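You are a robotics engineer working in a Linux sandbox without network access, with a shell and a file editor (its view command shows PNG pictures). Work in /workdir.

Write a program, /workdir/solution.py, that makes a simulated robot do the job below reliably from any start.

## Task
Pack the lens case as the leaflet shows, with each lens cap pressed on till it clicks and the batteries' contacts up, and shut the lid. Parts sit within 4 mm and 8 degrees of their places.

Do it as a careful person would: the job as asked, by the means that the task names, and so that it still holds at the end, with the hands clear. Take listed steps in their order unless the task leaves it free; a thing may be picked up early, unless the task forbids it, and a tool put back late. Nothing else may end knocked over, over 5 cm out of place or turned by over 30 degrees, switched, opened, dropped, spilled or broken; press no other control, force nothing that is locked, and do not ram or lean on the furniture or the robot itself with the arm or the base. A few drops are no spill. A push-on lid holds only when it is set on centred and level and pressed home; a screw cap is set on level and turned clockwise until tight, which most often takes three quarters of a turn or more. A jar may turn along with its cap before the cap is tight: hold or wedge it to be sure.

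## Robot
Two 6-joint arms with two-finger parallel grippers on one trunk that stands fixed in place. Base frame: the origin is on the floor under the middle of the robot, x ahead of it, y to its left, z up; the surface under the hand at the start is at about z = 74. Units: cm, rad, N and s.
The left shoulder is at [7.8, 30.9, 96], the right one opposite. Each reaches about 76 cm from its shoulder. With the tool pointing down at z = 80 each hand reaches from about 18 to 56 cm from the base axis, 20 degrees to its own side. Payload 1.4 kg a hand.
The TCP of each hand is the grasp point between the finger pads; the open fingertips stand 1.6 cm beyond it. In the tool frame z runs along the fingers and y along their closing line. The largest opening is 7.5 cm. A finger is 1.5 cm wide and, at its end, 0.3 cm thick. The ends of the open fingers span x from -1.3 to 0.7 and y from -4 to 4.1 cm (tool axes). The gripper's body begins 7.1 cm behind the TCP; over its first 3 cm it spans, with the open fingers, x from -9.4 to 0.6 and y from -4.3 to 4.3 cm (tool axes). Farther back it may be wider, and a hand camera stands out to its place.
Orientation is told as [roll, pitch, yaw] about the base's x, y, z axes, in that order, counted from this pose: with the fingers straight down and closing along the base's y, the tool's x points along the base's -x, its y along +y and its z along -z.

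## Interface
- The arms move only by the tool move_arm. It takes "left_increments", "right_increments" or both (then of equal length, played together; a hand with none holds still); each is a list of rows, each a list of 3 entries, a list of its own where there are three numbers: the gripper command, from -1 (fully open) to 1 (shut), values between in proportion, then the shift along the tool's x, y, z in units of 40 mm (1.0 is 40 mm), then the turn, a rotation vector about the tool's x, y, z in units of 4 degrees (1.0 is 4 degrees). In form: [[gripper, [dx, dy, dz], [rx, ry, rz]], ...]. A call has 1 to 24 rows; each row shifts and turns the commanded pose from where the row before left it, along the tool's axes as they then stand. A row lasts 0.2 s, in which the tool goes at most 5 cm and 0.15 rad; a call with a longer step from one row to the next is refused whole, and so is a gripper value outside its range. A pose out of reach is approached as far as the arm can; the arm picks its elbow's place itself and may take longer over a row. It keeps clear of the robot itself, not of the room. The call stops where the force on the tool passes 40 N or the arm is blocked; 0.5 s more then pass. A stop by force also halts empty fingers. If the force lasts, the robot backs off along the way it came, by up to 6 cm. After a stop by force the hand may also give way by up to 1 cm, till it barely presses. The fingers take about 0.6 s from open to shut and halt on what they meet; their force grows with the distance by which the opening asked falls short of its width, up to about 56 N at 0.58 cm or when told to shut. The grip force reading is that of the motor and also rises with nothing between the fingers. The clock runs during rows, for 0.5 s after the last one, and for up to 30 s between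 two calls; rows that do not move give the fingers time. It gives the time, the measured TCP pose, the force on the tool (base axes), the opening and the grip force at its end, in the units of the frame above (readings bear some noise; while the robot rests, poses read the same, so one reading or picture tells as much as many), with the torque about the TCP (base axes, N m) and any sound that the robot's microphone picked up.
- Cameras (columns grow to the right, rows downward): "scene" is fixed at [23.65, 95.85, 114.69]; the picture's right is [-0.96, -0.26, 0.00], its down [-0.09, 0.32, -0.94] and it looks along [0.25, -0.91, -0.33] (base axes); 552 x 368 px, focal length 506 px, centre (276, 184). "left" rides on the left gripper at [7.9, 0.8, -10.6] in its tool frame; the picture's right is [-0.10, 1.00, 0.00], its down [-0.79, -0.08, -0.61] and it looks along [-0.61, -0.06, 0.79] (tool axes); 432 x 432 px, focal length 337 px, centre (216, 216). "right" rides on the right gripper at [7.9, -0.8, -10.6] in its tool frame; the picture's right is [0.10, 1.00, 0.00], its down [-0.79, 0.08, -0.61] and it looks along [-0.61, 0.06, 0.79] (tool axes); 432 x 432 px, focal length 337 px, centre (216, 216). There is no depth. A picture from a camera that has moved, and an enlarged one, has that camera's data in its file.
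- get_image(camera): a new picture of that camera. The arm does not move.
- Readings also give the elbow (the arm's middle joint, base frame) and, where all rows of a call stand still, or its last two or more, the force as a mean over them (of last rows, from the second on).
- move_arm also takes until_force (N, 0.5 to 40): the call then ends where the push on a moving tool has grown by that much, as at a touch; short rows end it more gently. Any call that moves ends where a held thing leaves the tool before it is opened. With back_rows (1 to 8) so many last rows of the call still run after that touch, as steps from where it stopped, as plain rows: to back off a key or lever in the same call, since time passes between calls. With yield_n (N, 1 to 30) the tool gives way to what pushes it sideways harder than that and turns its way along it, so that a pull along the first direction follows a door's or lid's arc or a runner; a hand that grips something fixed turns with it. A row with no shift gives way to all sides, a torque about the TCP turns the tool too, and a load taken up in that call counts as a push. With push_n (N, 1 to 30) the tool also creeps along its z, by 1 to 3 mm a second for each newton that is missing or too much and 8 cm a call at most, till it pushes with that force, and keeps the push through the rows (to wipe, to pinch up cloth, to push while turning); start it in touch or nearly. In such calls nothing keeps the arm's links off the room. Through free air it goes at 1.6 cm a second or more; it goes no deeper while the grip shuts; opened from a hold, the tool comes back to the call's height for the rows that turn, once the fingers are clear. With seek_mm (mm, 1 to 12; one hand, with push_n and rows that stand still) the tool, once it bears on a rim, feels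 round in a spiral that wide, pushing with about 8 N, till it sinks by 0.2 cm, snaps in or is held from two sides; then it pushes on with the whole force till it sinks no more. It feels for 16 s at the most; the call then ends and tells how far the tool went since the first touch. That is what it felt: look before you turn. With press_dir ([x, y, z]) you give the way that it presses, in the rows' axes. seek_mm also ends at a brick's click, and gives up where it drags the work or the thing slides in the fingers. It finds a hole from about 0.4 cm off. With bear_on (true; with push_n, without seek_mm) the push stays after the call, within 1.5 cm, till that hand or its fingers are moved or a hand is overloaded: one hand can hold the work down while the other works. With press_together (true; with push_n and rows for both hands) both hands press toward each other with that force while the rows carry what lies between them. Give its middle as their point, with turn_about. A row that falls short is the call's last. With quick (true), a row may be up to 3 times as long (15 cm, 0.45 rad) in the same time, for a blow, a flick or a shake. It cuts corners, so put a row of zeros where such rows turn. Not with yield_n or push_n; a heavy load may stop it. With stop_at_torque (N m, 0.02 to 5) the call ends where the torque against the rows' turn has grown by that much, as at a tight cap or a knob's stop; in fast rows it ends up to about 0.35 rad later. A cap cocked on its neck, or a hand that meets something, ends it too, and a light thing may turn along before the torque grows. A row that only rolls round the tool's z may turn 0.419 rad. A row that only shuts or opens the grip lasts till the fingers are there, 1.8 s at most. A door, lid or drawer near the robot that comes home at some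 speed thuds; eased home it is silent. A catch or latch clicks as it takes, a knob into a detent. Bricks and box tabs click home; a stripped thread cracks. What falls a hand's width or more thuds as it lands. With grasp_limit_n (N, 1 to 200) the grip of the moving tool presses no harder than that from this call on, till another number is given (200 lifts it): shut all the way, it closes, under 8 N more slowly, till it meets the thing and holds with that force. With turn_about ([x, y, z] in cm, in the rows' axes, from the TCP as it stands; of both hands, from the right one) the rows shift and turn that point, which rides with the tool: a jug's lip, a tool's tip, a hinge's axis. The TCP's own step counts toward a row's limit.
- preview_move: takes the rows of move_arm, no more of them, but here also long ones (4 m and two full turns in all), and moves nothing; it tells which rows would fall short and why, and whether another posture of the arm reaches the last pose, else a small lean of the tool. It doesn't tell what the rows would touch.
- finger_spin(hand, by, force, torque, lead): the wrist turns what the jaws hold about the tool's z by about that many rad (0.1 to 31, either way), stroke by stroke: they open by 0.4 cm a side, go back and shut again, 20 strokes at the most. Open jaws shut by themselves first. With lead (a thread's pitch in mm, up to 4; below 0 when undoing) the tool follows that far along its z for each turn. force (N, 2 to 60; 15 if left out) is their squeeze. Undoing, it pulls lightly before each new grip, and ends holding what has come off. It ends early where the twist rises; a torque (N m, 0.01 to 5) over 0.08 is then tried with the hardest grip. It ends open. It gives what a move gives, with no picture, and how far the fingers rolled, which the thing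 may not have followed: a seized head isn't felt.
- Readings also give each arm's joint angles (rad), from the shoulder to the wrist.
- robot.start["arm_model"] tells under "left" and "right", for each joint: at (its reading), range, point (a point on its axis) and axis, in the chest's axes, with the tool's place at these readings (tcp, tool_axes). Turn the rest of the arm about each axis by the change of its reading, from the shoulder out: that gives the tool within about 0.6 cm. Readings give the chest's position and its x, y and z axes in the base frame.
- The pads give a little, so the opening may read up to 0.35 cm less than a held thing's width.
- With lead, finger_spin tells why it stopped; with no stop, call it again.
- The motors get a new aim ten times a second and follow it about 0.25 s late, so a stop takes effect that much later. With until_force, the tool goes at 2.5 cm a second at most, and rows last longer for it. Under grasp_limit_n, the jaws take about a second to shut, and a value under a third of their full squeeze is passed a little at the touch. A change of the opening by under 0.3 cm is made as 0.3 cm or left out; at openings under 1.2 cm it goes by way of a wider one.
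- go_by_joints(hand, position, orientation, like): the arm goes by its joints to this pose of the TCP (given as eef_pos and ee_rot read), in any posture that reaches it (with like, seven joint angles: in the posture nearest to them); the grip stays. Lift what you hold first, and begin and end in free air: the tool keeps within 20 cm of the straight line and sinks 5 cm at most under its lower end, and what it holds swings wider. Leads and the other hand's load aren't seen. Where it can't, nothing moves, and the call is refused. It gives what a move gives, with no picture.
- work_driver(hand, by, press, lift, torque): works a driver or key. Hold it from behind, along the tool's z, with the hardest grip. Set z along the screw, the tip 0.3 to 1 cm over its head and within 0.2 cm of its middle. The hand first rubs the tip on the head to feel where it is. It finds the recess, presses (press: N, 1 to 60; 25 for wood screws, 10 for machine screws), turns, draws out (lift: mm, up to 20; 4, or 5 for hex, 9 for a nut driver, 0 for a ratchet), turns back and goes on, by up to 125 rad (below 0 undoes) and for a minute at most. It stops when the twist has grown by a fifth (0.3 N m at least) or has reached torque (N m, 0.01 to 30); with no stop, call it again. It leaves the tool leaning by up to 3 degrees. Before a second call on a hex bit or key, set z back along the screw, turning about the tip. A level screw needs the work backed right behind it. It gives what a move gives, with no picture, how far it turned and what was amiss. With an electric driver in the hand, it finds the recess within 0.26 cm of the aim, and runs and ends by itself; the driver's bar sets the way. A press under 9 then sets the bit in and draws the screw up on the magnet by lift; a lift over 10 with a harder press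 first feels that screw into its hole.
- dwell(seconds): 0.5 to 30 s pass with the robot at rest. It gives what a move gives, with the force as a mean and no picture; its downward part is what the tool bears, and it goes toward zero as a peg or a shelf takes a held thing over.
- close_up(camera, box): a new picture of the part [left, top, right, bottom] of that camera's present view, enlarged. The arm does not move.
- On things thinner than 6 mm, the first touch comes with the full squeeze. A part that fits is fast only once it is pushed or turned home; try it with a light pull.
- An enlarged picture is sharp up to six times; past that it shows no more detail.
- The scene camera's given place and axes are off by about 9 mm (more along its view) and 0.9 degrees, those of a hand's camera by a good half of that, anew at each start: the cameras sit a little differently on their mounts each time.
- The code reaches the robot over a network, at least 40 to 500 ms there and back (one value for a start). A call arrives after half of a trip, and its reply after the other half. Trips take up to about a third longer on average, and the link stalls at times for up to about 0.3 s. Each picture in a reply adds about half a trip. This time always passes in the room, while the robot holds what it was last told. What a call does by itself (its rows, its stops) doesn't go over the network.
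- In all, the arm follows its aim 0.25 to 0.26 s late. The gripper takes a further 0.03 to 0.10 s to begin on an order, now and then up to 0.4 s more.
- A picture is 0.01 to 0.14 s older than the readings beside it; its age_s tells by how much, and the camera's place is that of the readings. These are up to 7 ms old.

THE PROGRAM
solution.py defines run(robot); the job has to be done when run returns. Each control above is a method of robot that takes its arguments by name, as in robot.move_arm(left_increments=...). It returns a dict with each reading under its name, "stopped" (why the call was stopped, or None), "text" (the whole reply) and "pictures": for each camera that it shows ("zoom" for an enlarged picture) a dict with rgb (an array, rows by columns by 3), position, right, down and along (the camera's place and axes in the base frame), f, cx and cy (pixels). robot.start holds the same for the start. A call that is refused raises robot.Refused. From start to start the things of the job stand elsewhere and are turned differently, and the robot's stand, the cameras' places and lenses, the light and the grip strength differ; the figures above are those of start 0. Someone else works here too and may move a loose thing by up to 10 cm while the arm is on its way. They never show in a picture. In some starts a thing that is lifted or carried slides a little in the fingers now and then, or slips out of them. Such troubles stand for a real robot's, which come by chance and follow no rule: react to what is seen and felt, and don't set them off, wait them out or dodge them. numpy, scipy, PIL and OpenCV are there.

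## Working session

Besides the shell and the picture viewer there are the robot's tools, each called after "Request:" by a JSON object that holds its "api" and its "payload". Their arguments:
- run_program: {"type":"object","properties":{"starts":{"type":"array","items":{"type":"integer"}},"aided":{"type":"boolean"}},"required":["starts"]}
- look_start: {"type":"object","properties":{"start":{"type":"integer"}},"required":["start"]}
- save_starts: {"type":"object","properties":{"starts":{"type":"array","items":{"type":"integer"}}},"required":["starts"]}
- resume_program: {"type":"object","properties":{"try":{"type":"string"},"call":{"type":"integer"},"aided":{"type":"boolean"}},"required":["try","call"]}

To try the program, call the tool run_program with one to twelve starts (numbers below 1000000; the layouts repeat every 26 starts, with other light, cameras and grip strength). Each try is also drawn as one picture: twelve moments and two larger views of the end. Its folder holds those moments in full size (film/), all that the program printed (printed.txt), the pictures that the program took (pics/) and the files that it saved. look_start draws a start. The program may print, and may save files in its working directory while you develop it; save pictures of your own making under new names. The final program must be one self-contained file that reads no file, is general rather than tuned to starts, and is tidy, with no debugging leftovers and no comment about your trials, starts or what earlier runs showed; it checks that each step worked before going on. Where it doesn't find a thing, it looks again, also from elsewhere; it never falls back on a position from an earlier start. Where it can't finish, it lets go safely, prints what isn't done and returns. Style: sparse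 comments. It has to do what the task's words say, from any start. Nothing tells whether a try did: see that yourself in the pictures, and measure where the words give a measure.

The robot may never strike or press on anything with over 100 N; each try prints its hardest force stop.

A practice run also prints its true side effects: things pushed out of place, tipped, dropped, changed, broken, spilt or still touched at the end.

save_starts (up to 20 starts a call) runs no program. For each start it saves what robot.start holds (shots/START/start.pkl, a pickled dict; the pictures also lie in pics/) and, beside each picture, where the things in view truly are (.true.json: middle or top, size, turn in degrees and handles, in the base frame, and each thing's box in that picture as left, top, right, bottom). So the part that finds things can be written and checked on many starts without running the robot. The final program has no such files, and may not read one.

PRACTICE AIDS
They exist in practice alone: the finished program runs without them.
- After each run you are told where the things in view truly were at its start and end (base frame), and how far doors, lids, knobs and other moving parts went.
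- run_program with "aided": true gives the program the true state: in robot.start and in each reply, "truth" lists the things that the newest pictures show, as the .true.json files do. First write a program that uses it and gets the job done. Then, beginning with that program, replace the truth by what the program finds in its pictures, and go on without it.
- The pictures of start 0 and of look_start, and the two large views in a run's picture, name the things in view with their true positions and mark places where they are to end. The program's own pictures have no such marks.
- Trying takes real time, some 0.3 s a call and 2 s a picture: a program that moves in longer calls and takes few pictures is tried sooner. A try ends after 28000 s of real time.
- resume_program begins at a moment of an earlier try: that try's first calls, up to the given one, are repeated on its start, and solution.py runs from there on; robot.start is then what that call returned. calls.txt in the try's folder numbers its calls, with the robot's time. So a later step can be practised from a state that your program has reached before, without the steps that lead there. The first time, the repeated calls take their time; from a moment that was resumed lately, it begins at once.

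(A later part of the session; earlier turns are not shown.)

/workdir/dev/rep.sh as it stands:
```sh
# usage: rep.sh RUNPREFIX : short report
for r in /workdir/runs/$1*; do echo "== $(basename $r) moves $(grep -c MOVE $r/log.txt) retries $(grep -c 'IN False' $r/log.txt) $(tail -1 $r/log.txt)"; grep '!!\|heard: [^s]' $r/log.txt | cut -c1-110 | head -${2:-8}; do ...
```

Request:
{"api": "run_program", "payload": {"starts": [9,13,16,17,18,19,21,22], "aided": true}}

```text
start 9: the program ran to its end; ended at 1069 s after 504 calls; force stops 0; side effects: none; picture: runs/034_start9/film.png
truly, at the start (base frame, cm): lens case middle [43.5, -7.8, 75.9], turned -174.0 degrees; red-ringed lens middle [44.9, 19.7, 76.4], turned 67.0 degrees; yellow-ringed lens middle [41.3, 28.6, 76.6], turned 88.0 degrees; green-ringed lens middle [45.7, 10.9, 76.7], turned -89.0 degrees; white-ringed lens middle [62.0, 18.0, 76.9], turned 27.0 degrees; orange filter middle [58.5, 30.4, 77.1], turned -66.0 degrees; blue filter middle [55.0, 38.1, 77.1], turned -66.0 degrees; grey filter middle [56.8, 34.3, 77.1], turned -66.0 degrees; camera battery middle [33.8, -39.6, 76.6], turned 102.0 degrees; camera battery middle [40.8, -38.7, 76.6], turned 98.0 degrees; red lens cap middle [65.5, -33.1, 74.7], turned 123.0 degrees; yellow lens cap middle [46.8, -25.0, 74.7], turned 31.0 degrees; green lens cap middle [54.9, -30.9, 74.7], turned 112.0 degrees; white lens cap middle [32.3, -23.9, 74.7], turned 114.0 degrees; lens case lid middle [45.1, -23.6, 85.5], turned to 108.0 degrees (shut 0.0, open 108.0); filter rack middle [56.8, 34.3, 75.0], turned -66.0 degrees
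truly, at the end (base frame, cm): lens case middle [51.2, -4.9, 75.9], turned -178.0 degrees; camera battery middle [47.5, -2.2, 77.4], turned -178.0 degrees; camera battery middle [40.9, -2.4, 77.4], turned -178.0 degrees
truly, parts that move: lens case lid turns from 0 (shut) to 108 (open) degrees: 108 at the start, -0 to 108 on the way, -0 at the end

start 13: the program ran to its end; ended at 1925 s after 1068 calls; force stops 2, the hardest at 42 N; side effects: none; picture: runs/034_start13/film.png
truly, at the start (base frame, cm): lens case middle [37.9, -1.2, 75.9], turned -77.0 degrees; red-ringed lens middle [29.1, 23.8, 76.4], turned -82.0 degrees; yellow-ringed lens middle [48.3, 41.9, 76.6], turned -88.0 degrees; green-ringed lens middle [40.1, 42.2, 76.7], turned 168.0 degrees; white-ringed lens middle [34.1, 33.1, 76.9], turned 91.0 degrees; orange filter middle [42.7, 25.8, 77.1], turned -100.0 degrees; blue filter middle [44.2, 34.1, 77.1], turned -100.0 degrees; grey filter middle [43.4, 29.9, 77.1], turned -100.0 degrees; camera battery middle [42.2, -27.4, 76.6], turned 55.0 degrees; camera battery middle [32.6, -24.4, 76.6], turned 66.0 degrees; red lens cap middle [56.7, -21.4, 74.7], turned -127.0 degrees; yellow lens cap middle [29.4, -40.4, 74.7], turned 49.0 degrees; green lens cap middle [25.4, -26.0, 74.7], turned 149.0 degrees; white lens cap middle [61.7, -1.8, 74.7], turned 107.0 degrees; filter rack middle [43.4, 29.9, 75.0], turned -100.0 degrees; lens case lid middle [53.4, 2.5, 85.5], turned to 108.0 degrees (shut 0.0, open 108.0)
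truly, at the end (base frame, cm): lens case middle [35.1, -3.5, 75.9], turned -84.0 degrees; red-ringed lens middle [39.3, 7.6, 77.2], turned -148.0 degrees; yellow-ringed lens middle [40.2, 0.4, 77.4], turned 169.0 degrees; green-ringed lens middle [41.0, -6.9, 77.5], turned 85.0 degrees; white-ringed lens middle [41.7, -14.1, 77.7], turned -11.0 degrees; orange filter middle [31.4, 7.6, 77.3], turned -83.0 degrees; blue filter middle [31.7, 3.5, 77.3], turned -84.0 degrees; grey filter middle [32.2, -0.4, 77.3], turned -84.0 degrees; camera battery middle [37.5, -23.4, 75.1], turned 60.0 degrees; camera battery middle [32.9, -7.3, 77.4], turned 96.0 degrees; red lens cap middle [39.3, 7.6, 79.2], turned 75.0 degrees; yellow lens cap middle [40.2, 0.4, 79.6], turned 180.0 degrees; green lens cap middle [41.0, -6.9, 79.9], turned 173.0 degrees; white lens cap middle [41.7, -14.1, 80.2], turned -139.0 degrees; lens case lid middle [50.9, -1.8, 85.5], turned to 108.0 degrees (shut 0.0, open 108.0); filter rack middle [43.4, 29.9, 75.0], turned -100.0 degrees
truly, parts that move: lens case lid turns from 0 (shut) to 108 (open) degrees: 108 at the start, 61.2 to 108 on the way, 108 at the end
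the red cap does not go in
the battery is not where it was
the battery has moved
the battery was not found
the battery was not found
the battery was not found
the battery was not found
Not finished: the battery was not found

start 16: the program ran to its end; ended at 703 s after 421 calls; force stops 0; side effects: none; picture: runs/034_start16/film.png
truly, at the start (base frame, cm): lens case middle [38.8, -2.3, 75.9], turned -104.0 degrees; red-ringed lens middle [27.8, 24.4, 76.4], turned 178.0 degrees; yellow-ringed lens middle [35.0, 34.2, 76.6], turned -160.0 degrees; green-ringed lens middle [25.9, 35.7, 76.7], turned 19.0 degrees; white-ringed lens middle [39.0, 20.0, 76.9], turned 9.0 degrees; orange filter middle [43.6, 27.4, 77.1], turned -92.0 degrees; blue filter middle [43.9, 35.8, 77.1], turned -92.0 degrees; grey filter middle [43.8, 31.6, 77.1], turned -92.0 degrees; camera battery middle [35.6, -24.8, 76.6], turned -180.0 degrees; camera battery middle [61.6, -28.3, 76.6], turned 155.0 degrees; red lens cap middle [68.6, -30.8, 74.7], turned -11.0 degrees; yellow lens cap middle [54.6, -30.7, 74.7], turned 176.0 degrees; green lens cap middle [29.3, -41.4, 74.7], turned -11.0 degrees; white lens cap middle [26.0, -28.7, 74.7], turned -28.0 degrees; lens case lid middle [54.2, -6.2, 85.5], turned to 108.0 degrees (shut 0.0, open 108.0); filter rack middle [43.8, 31.6, 75.0], turned -92.0 degrees
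truly, at the end (base frame, cm): lens case middle [38.8, -2.3, 75.9], turned -104.0 degrees; red-ringed lens middle [46.6, 6.6, 77.2], turned 111.0 degrees; green-ringed lens middle [43.1, -7.5, 77.5], turned -158.0 degrees; white-ringed lens middle [41.3, -14.6, 77.7], turned -24.0 degrees; orange filter middle [39.2, 9.4, 77.3], turned -104.0 degrees; blue filter middle [38.1, 5.5, 77.3], turned -104.0 degrees; grey filter middle [37.2, 1.6, 77.3], turned -104.0 degrees; camera battery middle [35.3, -5.1, 77.4], turned -104.0 degrees; red lens cap middle [46.6, 6.6, 79.2], turned -7.0 degrees; yellow lens cap middle [45.0, -0.5, 79.6], turned -126.0 degrees; green lens cap middle [43.1, -7.5, 79.9], turned 100.0 degrees; white lens cap middle [41.3, -14.6, 80.2], turned 101.0 degrees; filter rack middle [43.8, 31.6, 75.0], turned -92.0 degrees
truly, parts that move: lens case lid turns from 0 (shut) to 108 (open) degrees: 108 at the start, -0 to 108 on the way, -0 at the end

start 17: the program ran to its end; ended at 943 s after 539 calls; force stops 0; side effects: none; picture: runs/034_start17/film.png
truly, at the start (base frame, cm): lens case middle [47.9, 6.6, 75.9], turned 13.0 degrees; red-ringed lens middle [52.5, 51.3, 76.4], turned 87.0 degrees; yellow-ringed lens middle [32.0, 38.6, 76.6], turned 73.0 degrees; green-ringed lens middle [42.3, 24.0, 76.7], turned -1.0 degrees; white-ringed lens middle [48.6, 41.7, 76.9], turned 18.0 degrees; orange filter middle [58.6, 30.0, 77.1], turned -81.0 degrees; blue filter middle [57.3, 38.3, 77.1], turned -81.0 degrees; grey filter middle [58.0, 34.1, 77.1], turned -81.0 degrees; camera battery middle [55.3, -16.4, 76.6], turned -127.0 degrees; camera battery middle [48.9, -13.0, 76.6], turned -147.0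 degrees; red lens cap middle [56.0, -27.4, 74.7], turned -2.0 degrees; yellow lens cap middle [39.9, -13.6, 74.7], turned -59.0 degrees; green lens cap middle [45.4, -26.4, 74.7], turned -27.0 degrees; white lens cap middle [33.5, -23.3, 74.7], turned -110.0 degrees; lens case lid middle [44.4, 22.1, 85.5], turned to 108.0 degrees (shut 0.0, open 108.0); filter rack middle [58.0, 34.1, 75.0], turned -81.0 degrees
truly, at the end (base frame, cm): lens case middle [47.6, 4.8, 75.9], turned 9.0 degrees; white-ringed lens middle [57.8, 12.0, 77.7], turned -9.0 degrees; camera battery middle [58.3, 3.8, 77.4], turned -172.0 degrees; camera battery middle [51.6, 2.6, 77.4], turned -171.0 degrees; green lens cap middle [50.5, 10.8, 79.9], turned 90.0 degrees; white lens cap middle [57.8, 12.0, 80.2], turned -11.0 degrees
truly, parts that move: lens case lid turns from 0 (shut) to 108 (open) degrees: 108 at the start, -0 to 108 on the way, -0 at the end

start 18: the program ran to its end; ended at 930 s after 527 calls; force stops 0; side effects: none; picture: runs/034_start18/film.png
truly, at the start (base frame, cm): lens case middle [44.7, -8.2, 75.9], turned 180.0 degrees; red-ringed lens middle [38.6, 24.4, 76.4], turned -122.0 degrees; yellow-ringed lens middle [41.8, 13.1, 76.6], turned -30.0 degrees; green-ringed lens middle [67.9, -0.6, 76.7], turned 40.0 degrees; white-ringed lens middle [53.8, 29.4, 76.9], turned -4.0 degrees; orange filter middle [55.7, 14.3, 77.1], turned -86.0 degrees; blue filter middle [55.1, 22.7, 77.1], turned -86.0 degrees; grey filter middle [55.4, 18.5, 77.1], turned -86.0 degrees; camera battery middle [29.0, -25.8, 76.6], turned -120.0 degrees; red lens cap middle [32.3, -37.6, 74.7], turned 64.0 degrees; yellow lens cap middle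 [65.9, -48.7, 74.7], turned 176.0 degrees; green lens cap middle [48.2, -40.2, 74.7], turned -167.0 degrees; white lens cap middle [64.5, -33.2, 74.7], turned -80.0 degrees; lens case lid middle [44.7, -24.0, 85.5], turned to 108.0 degrees (shut 0.0, open 108.0); filter rack middle [55.4, 18.5, 75.0], turned -86.0 degrees
truly, at the end (base frame, cm): lens case middle [44.7, -8.2, 75.9], turned 180.0 degrees; red-ringed lens middle [55.3, -13.7, 77.2], turned -176.0 degrees; orange filter middle [56.3, -5.8, 77.3], turned 0.0 degrees; blue filter middle [52.3, -5.7, 77.3], turned 0.0 degrees; camera battery middle [41.3, -5.3, 77.4], turned 0.0 degrees; red lens cap middle [55.3, -13.7, 79.2], turned 99.0 degrees
truly, parts that move: lens case lid turns from 0 (shut) to 108 (open) degrees: 108 at the start, -0 to 108 on the way, -0 at the end

start 19: the program ran to its end; ended at 827 s after 478 calls; force stops 0; side effects: none; picture: runs/034_start19/film.png
truly, at the start (base frame, cm): lens case middle [39.1, -1.7, 75.9], turned -96.0 degrees; red-ringed lens middle [40.5, 24.0, 76.4], turned -159.0 degrees; yellow-ringed lens middle [32.1, 24.3, 76.6], turned 109.0 degrees; green-ringed lens middle [48.8, 27.5, 76.7], turned -178.0 degrees; white-ringed lens middle [58.4, 38.4, 76.9], turned -144.0 degrees; orange filter middle [57.6, 21.8, 77.1], turned -97.0 degrees; blue filter middle [58.6, 30.1, 77.1], turned -97.0 degrees; grey filter middle [58.1, 26.0, 77.1], turned -97.0 degrees; camera battery middle [36.0, -22.4, 76.6], turned 58.0 degrees; camera battery middle [38.8, -31.6, 76.6], turned -41.0 degrees; red lens cap middle [67.1, -20.6, 74.7], turned -122.0 degrees; yellow lens cap middle [50.7, -27.0, 74.7], turned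 14.0 degrees; green lens cap middle [36.2, -38.8, 74.7], turned -105.0 degrees; lens case lid middle [54.9, -3.5, 85.5], turned to 108.0 degrees (shut 0.0, open 108.0); filter rack middle [58.1, 26.0, 75.0], turned -97.0 degrees
truly, at the end (base frame, cm): lens case middle [39.1, -1.7, 75.9], turned -96.0 degrees; red-ringed lens middle [45.7, 8.2, 77.2], turned 122.0 degrees; yellow-ringed lens middle [44.8, 1.1, 77.4], turned 48.0 degrees; green-ringed lens middle [44.0, -6.2, 77.5], turned 122.0 degrees; white-ringed lens middle [43.2, -13.5, 77.7], turned 168.0 degrees; orange filter middle [37.9, 9.9, 77.3], turned -96.0 degrees; blue filter middle [37.5, 5.9, 77.3], turned -96.0 degrees; grey filter middle [37.0, 1.9, 77.3], turned -96.0 degrees; camera battery middle [35.2, -11.6, 77.4], turned 85.0 degrees; red lens cap middle [45.7, 8.2, 79.2], turned -109.0 degrees; yellow lens cap middle [44.8, 1.1, 79.6], turned 98.0 degrees; green lens cap middle [44.0, -6.2, 79.9], turned 32.0 degrees; white lens cap middle [43.2, -13.5, 80.2], turned 48.0 degrees
truly, parts that move: lens case lid turns from 0 (shut) to 108 (open) degrees: 108 at the start, -0 to 108 on the way, -0 at the end
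the white lens is not where it was

start 21: the program ran to its end; ended at 1527 s after 653 calls; force stops 0; side effects: none; picture: runs/034_start21/film.png
truly, at the start (base frame, cm): lens case middle [46.0, 0.4, 75.9], turned -77.0 degrees; red-ringed lens middle [39.7, 25.0, 76.4], turned -169.0 degrees; yellow-ringed lens middle [27.2, 15.2, 76.6], turned 140.0 degrees; green-ringed lens middle [48.1, 32.1, 76.7], turned -166.0 degrees; white-ringed lens middle [32.0, 29.1, 76.9], turned -151.0 degrees; orange filter middle [57.4, 28.3, 77.1], turned -92.0 degrees; blue filter middle [57.7, 36.7, 77.1], turned -92.0 degrees; grey filter middle [57.6, 32.5, 77.1], turned -92.0 degrees; camera battery middle [32.4, -26.6, 76.6], turned 109.0 degrees; camera battery middle [30.9, -34.9, 76.6], turned 39.0 degrees; red lens cap middle [47.7, -29.3, 74.7], turned -60.0 degrees; yellow lens cap middle [56.7, -35.7, 74.7], turned -118.0 degrees; green lens cap middle [39.0, -26.5, 74.7], turned 36.0 degrees; lens case lid middle [61.5, 3.9, 85.5], turned to 108.0 degrees (shut 0.0, open 108.0); filter rack middle [57.6, 32.5, 75.0], turned -92.0 degrees
truly, at the end (base frame, cm): lens case middle [43.3, 1.5, 75.9], turned -86.0 degrees; red-ringed lens middle [47.9, 12.6, 77.2], turned 122.0 degrees; yellow-ringed lens middle [48.5, 5.2, 77.4], turned 36.0 degrees; green-ringed lens middle [49.0, -2.1, 77.5], turned 145.0 degrees; white-ringed lens middle [49.5, -9.3, 77.7], turned -146.0 degrees; orange filter middle [40.0, 12.8, 77.3], turned -85.0 degrees; blue filter middle [40.3, 8.7, 77.3], turned -86.0 degrees; grey filter middle [40.6, 4.7, 77.3], turned -86.0 degrees; camera battery middle [39.6, -29.5, 75.1], turned -36.0 degrees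; red lens cap middle [47.9, 12.6, 79.2], turned -58.0 degrees; yellow lens cap middle [48.5, 5.2, 79.6], turned -60.0 degrees; green lens cap middle [49.0, -2.1, 79.9], turned 165.0 degrees; white lens cap middle [49.5, -9.3, 80.2], turned 31.0 degrees
truly, parts that move: lens case lid turns from 0 (shut) to 108 (open) degrees: 108 at the start, 61.3 to 108 on the way, 108 at the end
the battery has slipped out
the battery was not found
the battery was not found
the battery was not found
the battery was not found
Not finished: the battery was not found

start 22: the program ran to its end; ended at 990 s after 514 calls; force stops 0; side effects: none; picture: runs/034_start22/film.png
truly, at the start (base frame, cm): lens case middle [38.1, 0.0, 75.9], turned -90.0 degrees; red-ringed lens middle [30.7, 25.0, 76.4], turned -84.0 degrees; yellow-ringed lens middle [50.8, 41.0, 76.6], turned 71.0 degrees; green-ringed lens middle [35.1, 42.7, 76.7], turned -130.0 degrees; white-ringed lens middle [30.1, 34.7, 76.9], turned -120.0 degrees; orange filter middle [47.4, 24.5, 77.1], turned -111.0 degrees; blue filter middle [50.4, 32.4, 77.1], turned -111.0 degrees; grey filter middle [48.9, 28.5, 77.1], turned -111.0 degrees; camera battery middle [58.7, -30.3, 76.6], turned 54.0 degrees; camera battery middle [46.2, -25.8, 76.6], turned -128.0 degrees; red lens cap middle [27.2, -23.6, 74.7], turned -163.0 degrees; yellow lens cap middle [53.9, -21.9, 74.7], turned 44.0 degrees; green lens cap middle [35.4, -23.4, 74.7], turned 60.0 degrees; lens case lid middle [54.0, -0.1, 85.5], turned to 108.0 degrees (shut 0.0, open 108.0); filter rack middle [48.9, 28.5, 75.0], turned -111.0 degrees
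truly, at the end (base frame, cm): lens case middle [35.7, 1.0, 75.9], turned -96.0 degrees; camera battery middle [32.6, -2.1, 77.4], turned 84.0 degrees; filter rack middle [48.9, 28.5, 75.0], turned -111.0 degrees
truly, parts that move: lens case lid turns from 0 (shut) to 108 (open) degrees: 108 at the start, -0 to 108 on the way, -0 at the end
the white cap is not where it was
```

```bash
cd /workdir; bash dev/rep.sh 034; grep -c retook runs/034*/log.txt
```

```text
== 034_start13 moves 22 retries 5 [1068 1925s] END cpu 209
[744 1230s] !! the red cap does not go in
[864 1430s] !! the battery is not where it was
[1038 1882s] !! the battery has moved
[1063 1918s] !! the battery was not found
[1066 1922s] !! the battery was not found
[1067 1924s] !! the battery was not found
[1068 1925s] !! the battery was not found
[1068 1925s] !! Not finished: the battery was not found
== 034_start16 moves 14 retries 0 [421 703s] END cpu 113
[416 691s] TEXT heard: thud
== 034_start17 moves 20 retries 0 [539 943s] END cpu 139
[534 934s] TEXT heard: thud
== 034_start18 moves 18 retries 1 [527 930s] END cpu 134
[521 916s] TEXT heard: thud
== 034_start19 moves 18 retries 0 [478 827s] END cpu 118
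[194 342s] !! the white lens is not where it was
[473 818s] TEXT heard: thud
== 034_start21 moves 19 retries 0 [653 1526s] END cpu 184
[466 959s] !! the battery has slipped out
[650 1522s] !! the battery was not found
[651 1524s] !! the battery was not found
[652 1525s] !! the battery was not found
[653 1526s] !! the battery was not found
[653 1526s] !! Not finished: the battery was not found
== 034_start22 moves 18 retries 0 [514 990s] END cpu 132
[140 302s] !! the white cap is not where it was
[509 979s] TEXT heard: thud
== 034_start9 moves 19 retries 0 [504 1068s] END cpu 139
[499 1056s] TEXT heard: thud
runs/034_start13/log.txt:0
runs/034_start16/log.txt:0
runs/034_start17/log.txt:0
runs/034_start18/log.txt:0
runs/034_start19/log.txt:0
runs/034_start21/log.txt:0
runs/034_start22/log.txt:1
runs/034_start9/log.txt:1
```

```bash
cd /workdir; wc -l src/*.py; cat src/a_geo.py src/b_edges.py
```

```text
   148 src/a_geo.py
   209 src/b_edges.py
   227 src/c_models.py
   310 src/d_world.py
    35 src/e_body.py
   243 src/f_arm.py
   122 src/g_look.py
   190 src/h_plan.py
   283 src/i_hands.py
   292 src/j_job.py
  2059 total
"""Packs the lens case: lenses, caps, filters, batteries, then shuts the lid. Units: cm, rad, N."""
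import copy
import heapq
import itertools
from collections import namedtuple

import cv2
import numpy as np
from scipy.spatial.transform import Rotation

cv2.setNumThreads(1)
DEG = np.pi / 180
TABLE = 74.0
EX, EY, EZ = np.eye(3)


# Rigid transforms, as 4 x 4 matrices with any leading axes.

def shift(x=0.0, y=0.0, z=0.0):
    x, y, z = np.broadcast_arrays(x, y, z)
    T = np.zeros(x.shape + (4, 4)) + np.eye(4)
    T[..., 0, 3], T[..., 1, 3], T[..., 2, 3] = x, y, z
    return T


def turn(axis, angle):
    T = np.zeros(np.shape(angle) + (4, 4)) + np.eye(4)
    i, j = (axis + 1) % 3, (axis + 2) % 3
    T[..., i, i] = T[..., j, j] = np.cos(angle)
    T[..., j, i] = np.sin(angle)
    T[..., i, j] = -T[..., j, i]
    return T


def flat(x, y, yaw=0.0, z=TABLE):
    return shift(x, y, z) @ turn(2, yaw)


def from_twist(v):
    T = shift(*v[:3])
    T[:3, :3] = Rotation.from_rotvec(v[3:]).as_matrix()
    return T


def to_twist(T):
    return np.r_[T[:3, 3], Rotation.from_matrix(T[:3, :3]).as_rotvec()]


def inv(T):
    U = np.zeros_like(T)
    U[..., :3, :3] = np.swapaxes(T[..., :3, :3], -1, -2)
    U[..., :3, 3] = -(U[..., :3, :3] @ T[..., :3, 3:])[..., 0]
    U[..., 3, 3] = 1
    return U


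def apply(T, points):
    return points @ np.swapaxes(T[..., :3, :3], -1, -2) + T[..., None, :3, 3]


def yaw_of(T):
    return np.arctan2(T[..., 1, 0], T[..., 0, 0])


def lean_of(T):
    return np.arccos(np.clip(T[..., 2, 2], -1, 1))


def level(T, z):
    return flat(T[..., 0, 3], T[..., 1, 3], yaw_of(T), z)


def wrap(angle, period=2 * np.pi):
    return (angle + period / 2) % period - period / 2


def norm(v):
    return np.sqrt(np.square(v).sum(-1))


def unit(v):
    v = np.asarray(v, float)
    return v / np.maximum(norm(v), 1e-9)[..., None]


def grid(*axes):
    return [a.ravel() for a in np.meshgrid(*axes, indexing='ij')]


def span(half, step):
    n = int(round(half / step))
    return np.arange(-n, n + 1) * step


# Arm kinematics. side is +1 for the left arm and -1 for the right one.
# Joints: heading, shoulder, elbow, wrist pitch, wrist side, roll.

UPPER, FORE, WRIST, HAND, OFFSET, BEND = 26.4, 25.23, 7.41, 16.64, 4.4, 0.24
Q_LOW = np.array([-1.9, -1.1, BEND + 0.22, -1.5, -1.48, -2.0])
Q_HIGH = np.array([1.9, 1.7, 2.7, 1.5, 1.48, 2.0])
STIFFNESS = np.array([80, 80, 80, 10, 10, 10]) * 100.0
DOWN = np.diag([-1.0, 1.0, -1.0, 1.0])


def links(side, q):
    q = np.moveaxis(np.asarray(q, float), -1, 0)
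    upper = shift(6, 30 * side, 96) @ turn(2, q[0]) @ shift(2) @ turn(1, q[1])
    fore = upper @ shift(z=UPPER) @ turn(1, q[2] - BEND)
    wrist = fore @ shift(z=FORE) @ turn(1, q[3] + BEND)
    tool = wrist @ shift(z=WRIST) @ turn(0, q[4]) @ turn(2, q[5]) @ shift(OFFSET, 0, HAND)
    return upper, fore, wrist, tool


def fk(side, q):
    return links(side, q)[3]


def ik(side, T):
    joint = T[..., :3, 3] - T[..., :3, :3] @ [OFFSET, 0, HAND] - [6, 30 * side, 96]
    heading = np.arctan2(joint[..., 1], joint[..., 0])
    M = turn(2, -heading) @ T
    pitch = np.arctan2(M[..., 0, 2], M[..., 2, 2]) % (2 * np.pi)
    r = norm(joint[..., :2]) - 2 - WRIST * np.sin(pitch)
    z = joint[..., 2] - WRIST * np.cos(pitch)
    elbow = np.arccos(np.clip((r * r + z * z - UPPER ** 2 - FORE ** 2) / (2 * UPPER * FORE), -1, 1))
    shoulder = np.arctan2(r, z) - np.arctan2(FORE * np.sin(elbow), UPPER + FORE * np.cos(elbow))
    return np.stack([heading, shoulder, elbow + BEND, pitch - shoulder - elbow - BEND,
                     -np.arcsin(np.clip(M[..., 1, 2], -1, 1)), np.arctan2(M[..., 1, 0], M[..., 1, 1])], -1)


def slack(q):
    """How far the joints are from their limits; negative where the pose is out of reach."""
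    return np.minimum(q - Q_LOW, Q_HIGH - q).min(-1)


def loaded(side, q, force):
    """The joint angles to ask for so that the soft joints, held at q, push with this force."""
    levers = (fk(side, q[..., None, :] + 1e-4 * np.eye(6)) - fk(side, q)[..., None, :, :])[..., :3, 3] / 1e-4
    return q + levers @ force / STIFFNESS


def camera_mount(side):
    along = unit([-0.6097, -0.0593 * side, 0.7904])
    right = unit([-0.0975 * side, 0.9952, 0.0])
    right = unit(right - along * (right @ along))
    T = shift(7.96, 0.765 * side, -10.64)
    T[:3, :3] = np.c_[right, np.cross(along, right), along]
    return T


# Pictures, and models made of edge points that are matched against them.

def lookup(image, u, v):
    u, v = np.atleast_2d(u - 0.5).astype(np.float32), np.atleast_2d(v - 0.5).astype(np.float32)
    return cv2.remap(image, u, v, cv2.INTER_LINEAR, borderValue=(np.nan,) * 4)


class View:
    """A hand camera's picture as log colour; what the gripper hides is NaN."""

    def __init__(self, picture, arm):
        self.arm, self.q, self.width = arm, arm.q.copy(), arm.width
        self.f, self.centre = picture['f'], np.array([picture['cx'], picture['cy']])
        rgb = np.asarray(picture['rgb'], np.float32)
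        self.size = np.array(rgb.shape[1::-1])
        self.log = cv2.GaussianBlur(np.log((rgb + 12) / (330 - rgb)), (0, 0), 0.7)

    @property
    def tool(self):
        return self.arm.tool_at(self.q)

    @property
    def pose(self):
        return self.tool @ self.arm.mount

    def pixels(self, points):
        depth = np.where(points[..., 2:] > 1, points[..., 2:], np.nan)
        return points[..., :2] / depth * self.f + self.centre

    def hide(self, corners, margin):
        """Blanks the outline of a convex body whose corners are given in the camera's frame."""
        points = corners[:, :2] / np.maximum(corners[:, 2:], 0.5) * self.f + self.centre
        hull = cv2.convexHull(np.clip(points, -2e4, 2e4).astype(np.int32))
        mask = np.zeros(self.log.shape[:2], np.uint8)
        cv2.fillConvexPoly(mask, hull, 1)
        cv2.polylines(mask, [hull], True, 1, max(1, int(2 * margin * self.f)))
        self.log[mask > 0] = np.nan

    def hide_gripper(self, margin=0.012):
        for hull in gripper_hulls(self.width):
            self.hide(apply(inv(self.arm.mount), hull), margin)

    def without(self, solids):
        view = copy.copy(self)
        view.log = self.log.copy()
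        for solid in solids:
            view.hide(apply(inv(self.pose), solid.corners()), 0.01)
        return view

    def colours(self, T, points):
        """Log colour at points of a model whose pose in the world is T."""
        uv = np.nan_to_num(self.pixels(apply(inv(self.pose) @ T, points)), nan=-9)
        chunks = [lookup(self.log, *uv[k:k + 30000].T)[0] for k in range(0, len(uv), 30000)]
        return np.vstack(chunks + [np.zeros((0, 3))])


class Edges:
    """Each point has a place, a tangent, a way outward, a face that must be seen, one that must not,
    and the colour step expected from outside to inside (zero where any step will do)."""

    def __init__(self, *pieces):
        self.rows = np.vstack(pieces)
        self.place, self.tangent, self.out, self.front, self.back, self.step = np.split(self.rows, 6, 1)

    def moved(self, T):
        return edge_rows(apply(T, self.place), *[v @ T[:3, :3].T for v in (self.tangent, self.out, self.front, self.back)],
                         self.step)

    def facing(self, eye):
        ray = unit(eye[..., None, :] - self.place)
        return ((ray * self.front).sum(-1) > 0.12) & ((ray * self.back).sum(-1) <= 0.05)


def edge_rows(*columns):
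    return np.hstack(np.broadcast_arrays(*[np.atleast_2d(c) for c in columns]))


def circle(x, y, z, radius, count):
    a = np.arange(count) * 2 * np.pi / count
    out = np.c_[np.cos(a), np.sin(a), 0 * a]
    return out * radius + [x, y, z], np.cross(EZ, out), out


def oblong(x, y, z, length, width, spacing):
    parts = []
    for out, half, across in ((EX, length, width), (EY, width, length)):
        count = max(1, int(round(across / spacing)))
        along = (np.arange(count)[:, None] + 0.5 - count / 2) / count * (across - 0.1)
        for sign in (1, -1):
            tangent = np.cross(EZ, sign * out)
            parts.append(edge_rows([x, y, z] + sign * out * half / 2 + along * tangent, tangent, sign * out))
    return np.split(np.vstack(parts), 3, 1)


def marking(curve, step):
    return edge_rows(*curve, EZ, 0 * EZ, unit(step))


def top_edge(curve, step):
    place, tangent, out = curve
    return edge_rows(place, tangent, unit(out + EZ), EZ, out, unit(step))


def side_edge(curve, step, inside=1):
    """A level line on an upright face; inside is +1 where the inside lies above it."""
    place, tangent, out = curve
    return edge_rows(place, tangent, inside * unit(out - EZ), out, 0 * EZ, unit(step))


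def match(view, model, poses, gap):
    """For each pose in the world, how well the picture shows the model's steps, from -1 to 1."""
    if not len(poses):
        return np.zeros(0)
    channels, which = np.unique(model.step, axis=0, return_inverse=True)
    blur = max(0.3, 0.4 * gap * view.f / np.median(norm(poses[::17, :3, 3] - view.pose[:3, 3])))
    images = [cv2.GaussianBlur(view.log @ c.astype(np.float32) if c.any() else view.log, (0, 0), blur) for c in channels]
    lens = np.array([[view.f, 0, view.centre[0], 0], [0, view.f, view.centre[1], 0], [0, 0, 1, 0]])
    sums = []
    for start in range(0, len(poses), 2000):
        T = inv(view.pose) @ poses[start:start + 2000]
        P, eye = (lens @ T).astype(np.float32), inv(T)[:, :3, 3]
        eye = (eye / norm(eye)[:, None]).astype(np.float32)
        total, count, due = np.zeros((3, len(T)))
        for k, image in enumerate(images):
            pick = which.ravel() == k
            sides = []
            for sign in (-1, 1):
                X = np.c_[model.place[pick] + sign * gap * model.out[pick], np.ones(pick.sum())].T.astype(np.float32)
                depth = 1 / np.maximum(P[:, 2] @ X, 1e-3)
                sides.append(lookup(image, P[:, 0] @ X * depth, P[:, 1] @ X * depth))
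            step = sides[0] - sides[1] if image.ndim == 2 else 0.6 * norm(sides[0] - sides[1]) - 0.05
            facing = (eye @ model.front[pick].T.astype(np.float32) > 0.12) \
                & (eye @ model.back[pick].T.astype(np.float32) <= 0.05)
            seen = facing & (step == step)
            total += np.where(seen, np.clip(step * 3.3, -1, 1), 0).sum(1)
            count += seen.sum(1)
            due += facing.sum(1)
        sums.append([total, count, due])
    total, count, due = np.hstack(sums)
    return total / (0.65 * count + 0.35 * np.maximum(due, 0.8 * due.max()) + 1e-6)


def find_edges(view, model, T, reach):
    """Looks up to reach (cm) across each edge of the model, posed at T in the camera's frame."""
    index = np.flatnonzero(model.facing(inv(T)[:3, 3]))
    X = apply(T, model.place[index])
    uv = view.pixels(X)
    along = unit(view.pixels(X + 0.01 * model.tangent[index] @ T[:3, :3].T) - uv)
    normal = np.c_[-along[:, 1], along[:, 0]]
    normal *= np.sign(((view.pixels(X + 0.01 * model.out[index] @ T[:3, :3].T) - uv) * normal).sum(1))[:, None]
    keep = np.all((uv > 0) & (uv < view.size), 1) & np.isfinite(normal[:, 0])
    index, X, uv, normal = index[keep], X[keep], uv[keep], normal[keep]
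    if not len(index):
        return index, uv, normal, np.zeros(0, bool)
    pixels = np.maximum(reach * view.f / X[:, 2], 2.0)
    pitch = np.maximum(pixels / 14, 0.5)
    offsets = np.arange(-17, 18) * pitch[:, None]
    line = lookup(view.log, uv[:, :1] + offsets * normal[:, :1], uv[:, 1:] + offsets * normal[:, 1:])
    step, offsets = line[:, :-4] - line[:, 4:], offsets[:, 3:-3]
    clear = np.isfinite(step[:, 11:20, 0]).all(1)
    step = np.nan_to_num(step)
    size, wanted = norm(step), model.step[index]
    strength = np.where(wanted.any(1)[:, None], (step * wanted[:, None]).sum(2), size)
    before, peak, after = strength[:, :-2], strength[:, 1:-1], strength[:, 2:]
    chroma = np.abs(wanted.sum(1))[:, None] < 0.9
    good = (peak >= before) & (peak > after) & (peak > 0.09) & (np.abs(offsets) <= pixels[:, None]) \
        & (peak > np.where(chroma, 0.15, 0.6) * size[:, 1:-1])
    merit = good * np.sqrt(np.abs(peak)) * np.exp(-0.7 * (offsets / pixels[:, None]) ** 2)
    at = np.arange(len(index)), merit.argmax(1)
    fine = 0.5 * (before[at] - after[at]) / np.minimum(before[at] - 2 * peak[at] + after[at], -1e-6)
    found = uv + (offsets[at] + np.clip(fine, -1, 1) * pitch)[:, None] * normal
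    return index[clear], found[clear], normal[clear], good[at][clear]


class Fit:
    """Moves a model from the pose T (camera frame) onto the picture's edges. The pose is expected at
    prior, with the covariance doubt along and about the model's axes."""

    def __init__(self, view, model, T, reaches, doubt, prior=None):
        prior, firmness = T if prior is None else prior, np.linalg.inv(doubt)
        self.info = np.zeros((6, 6))
        for reach in reaches:
            self.support, self.count, self.seen, self.index = 0.0, 0, 0.0, []
            index, found, normal, good = find_edges(view, model, T, reach)
            if good.sum() < 6:
                break
            place, found, normal = model.place[index[good]], found[good], normal[good]
            for _ in range(3):
                X = apply(T, place)
                scale = view.f / X[:, 2]
                error = np.nan_to_num(((found - view.pixels(X)) * normal).sum(1), nan=99)
                push = np.c_[normal, -(normal * X[:, :2]).sum(1) / X[:, 2]] * scale[:, None] @ T[:3, :3]
                J = np.c_[push, np.cross(place, push)]
                weight = 0.5 / (np.maximum(reach * scale / 3, 0.6) ** 2 + error ** 2)
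                self.info = J.T @ (J * weight[:, None])
                pull = J.T @ (weight * error) - firmness @ to_twist(inv(prior) @ T)
                T = T @ from_twist(np.linalg.solve(self.info + firmness, pull))
            self.index = index[good][np.abs(error) < np.maximum(0.05 * scale, 0.9)]
            self.count = len(self.index)
            self.support = self.count / len(index)
            self.seen = len(index) / max(1, model.facing(inv(T)[:3, 3]).sum())
        self.pose, self.world = T, view.pose @ T
        self.doubt = np.linalg.inv(self.info + firmness)


def doubt(*sigma):
    return np.diag(np.square(sigma))
```

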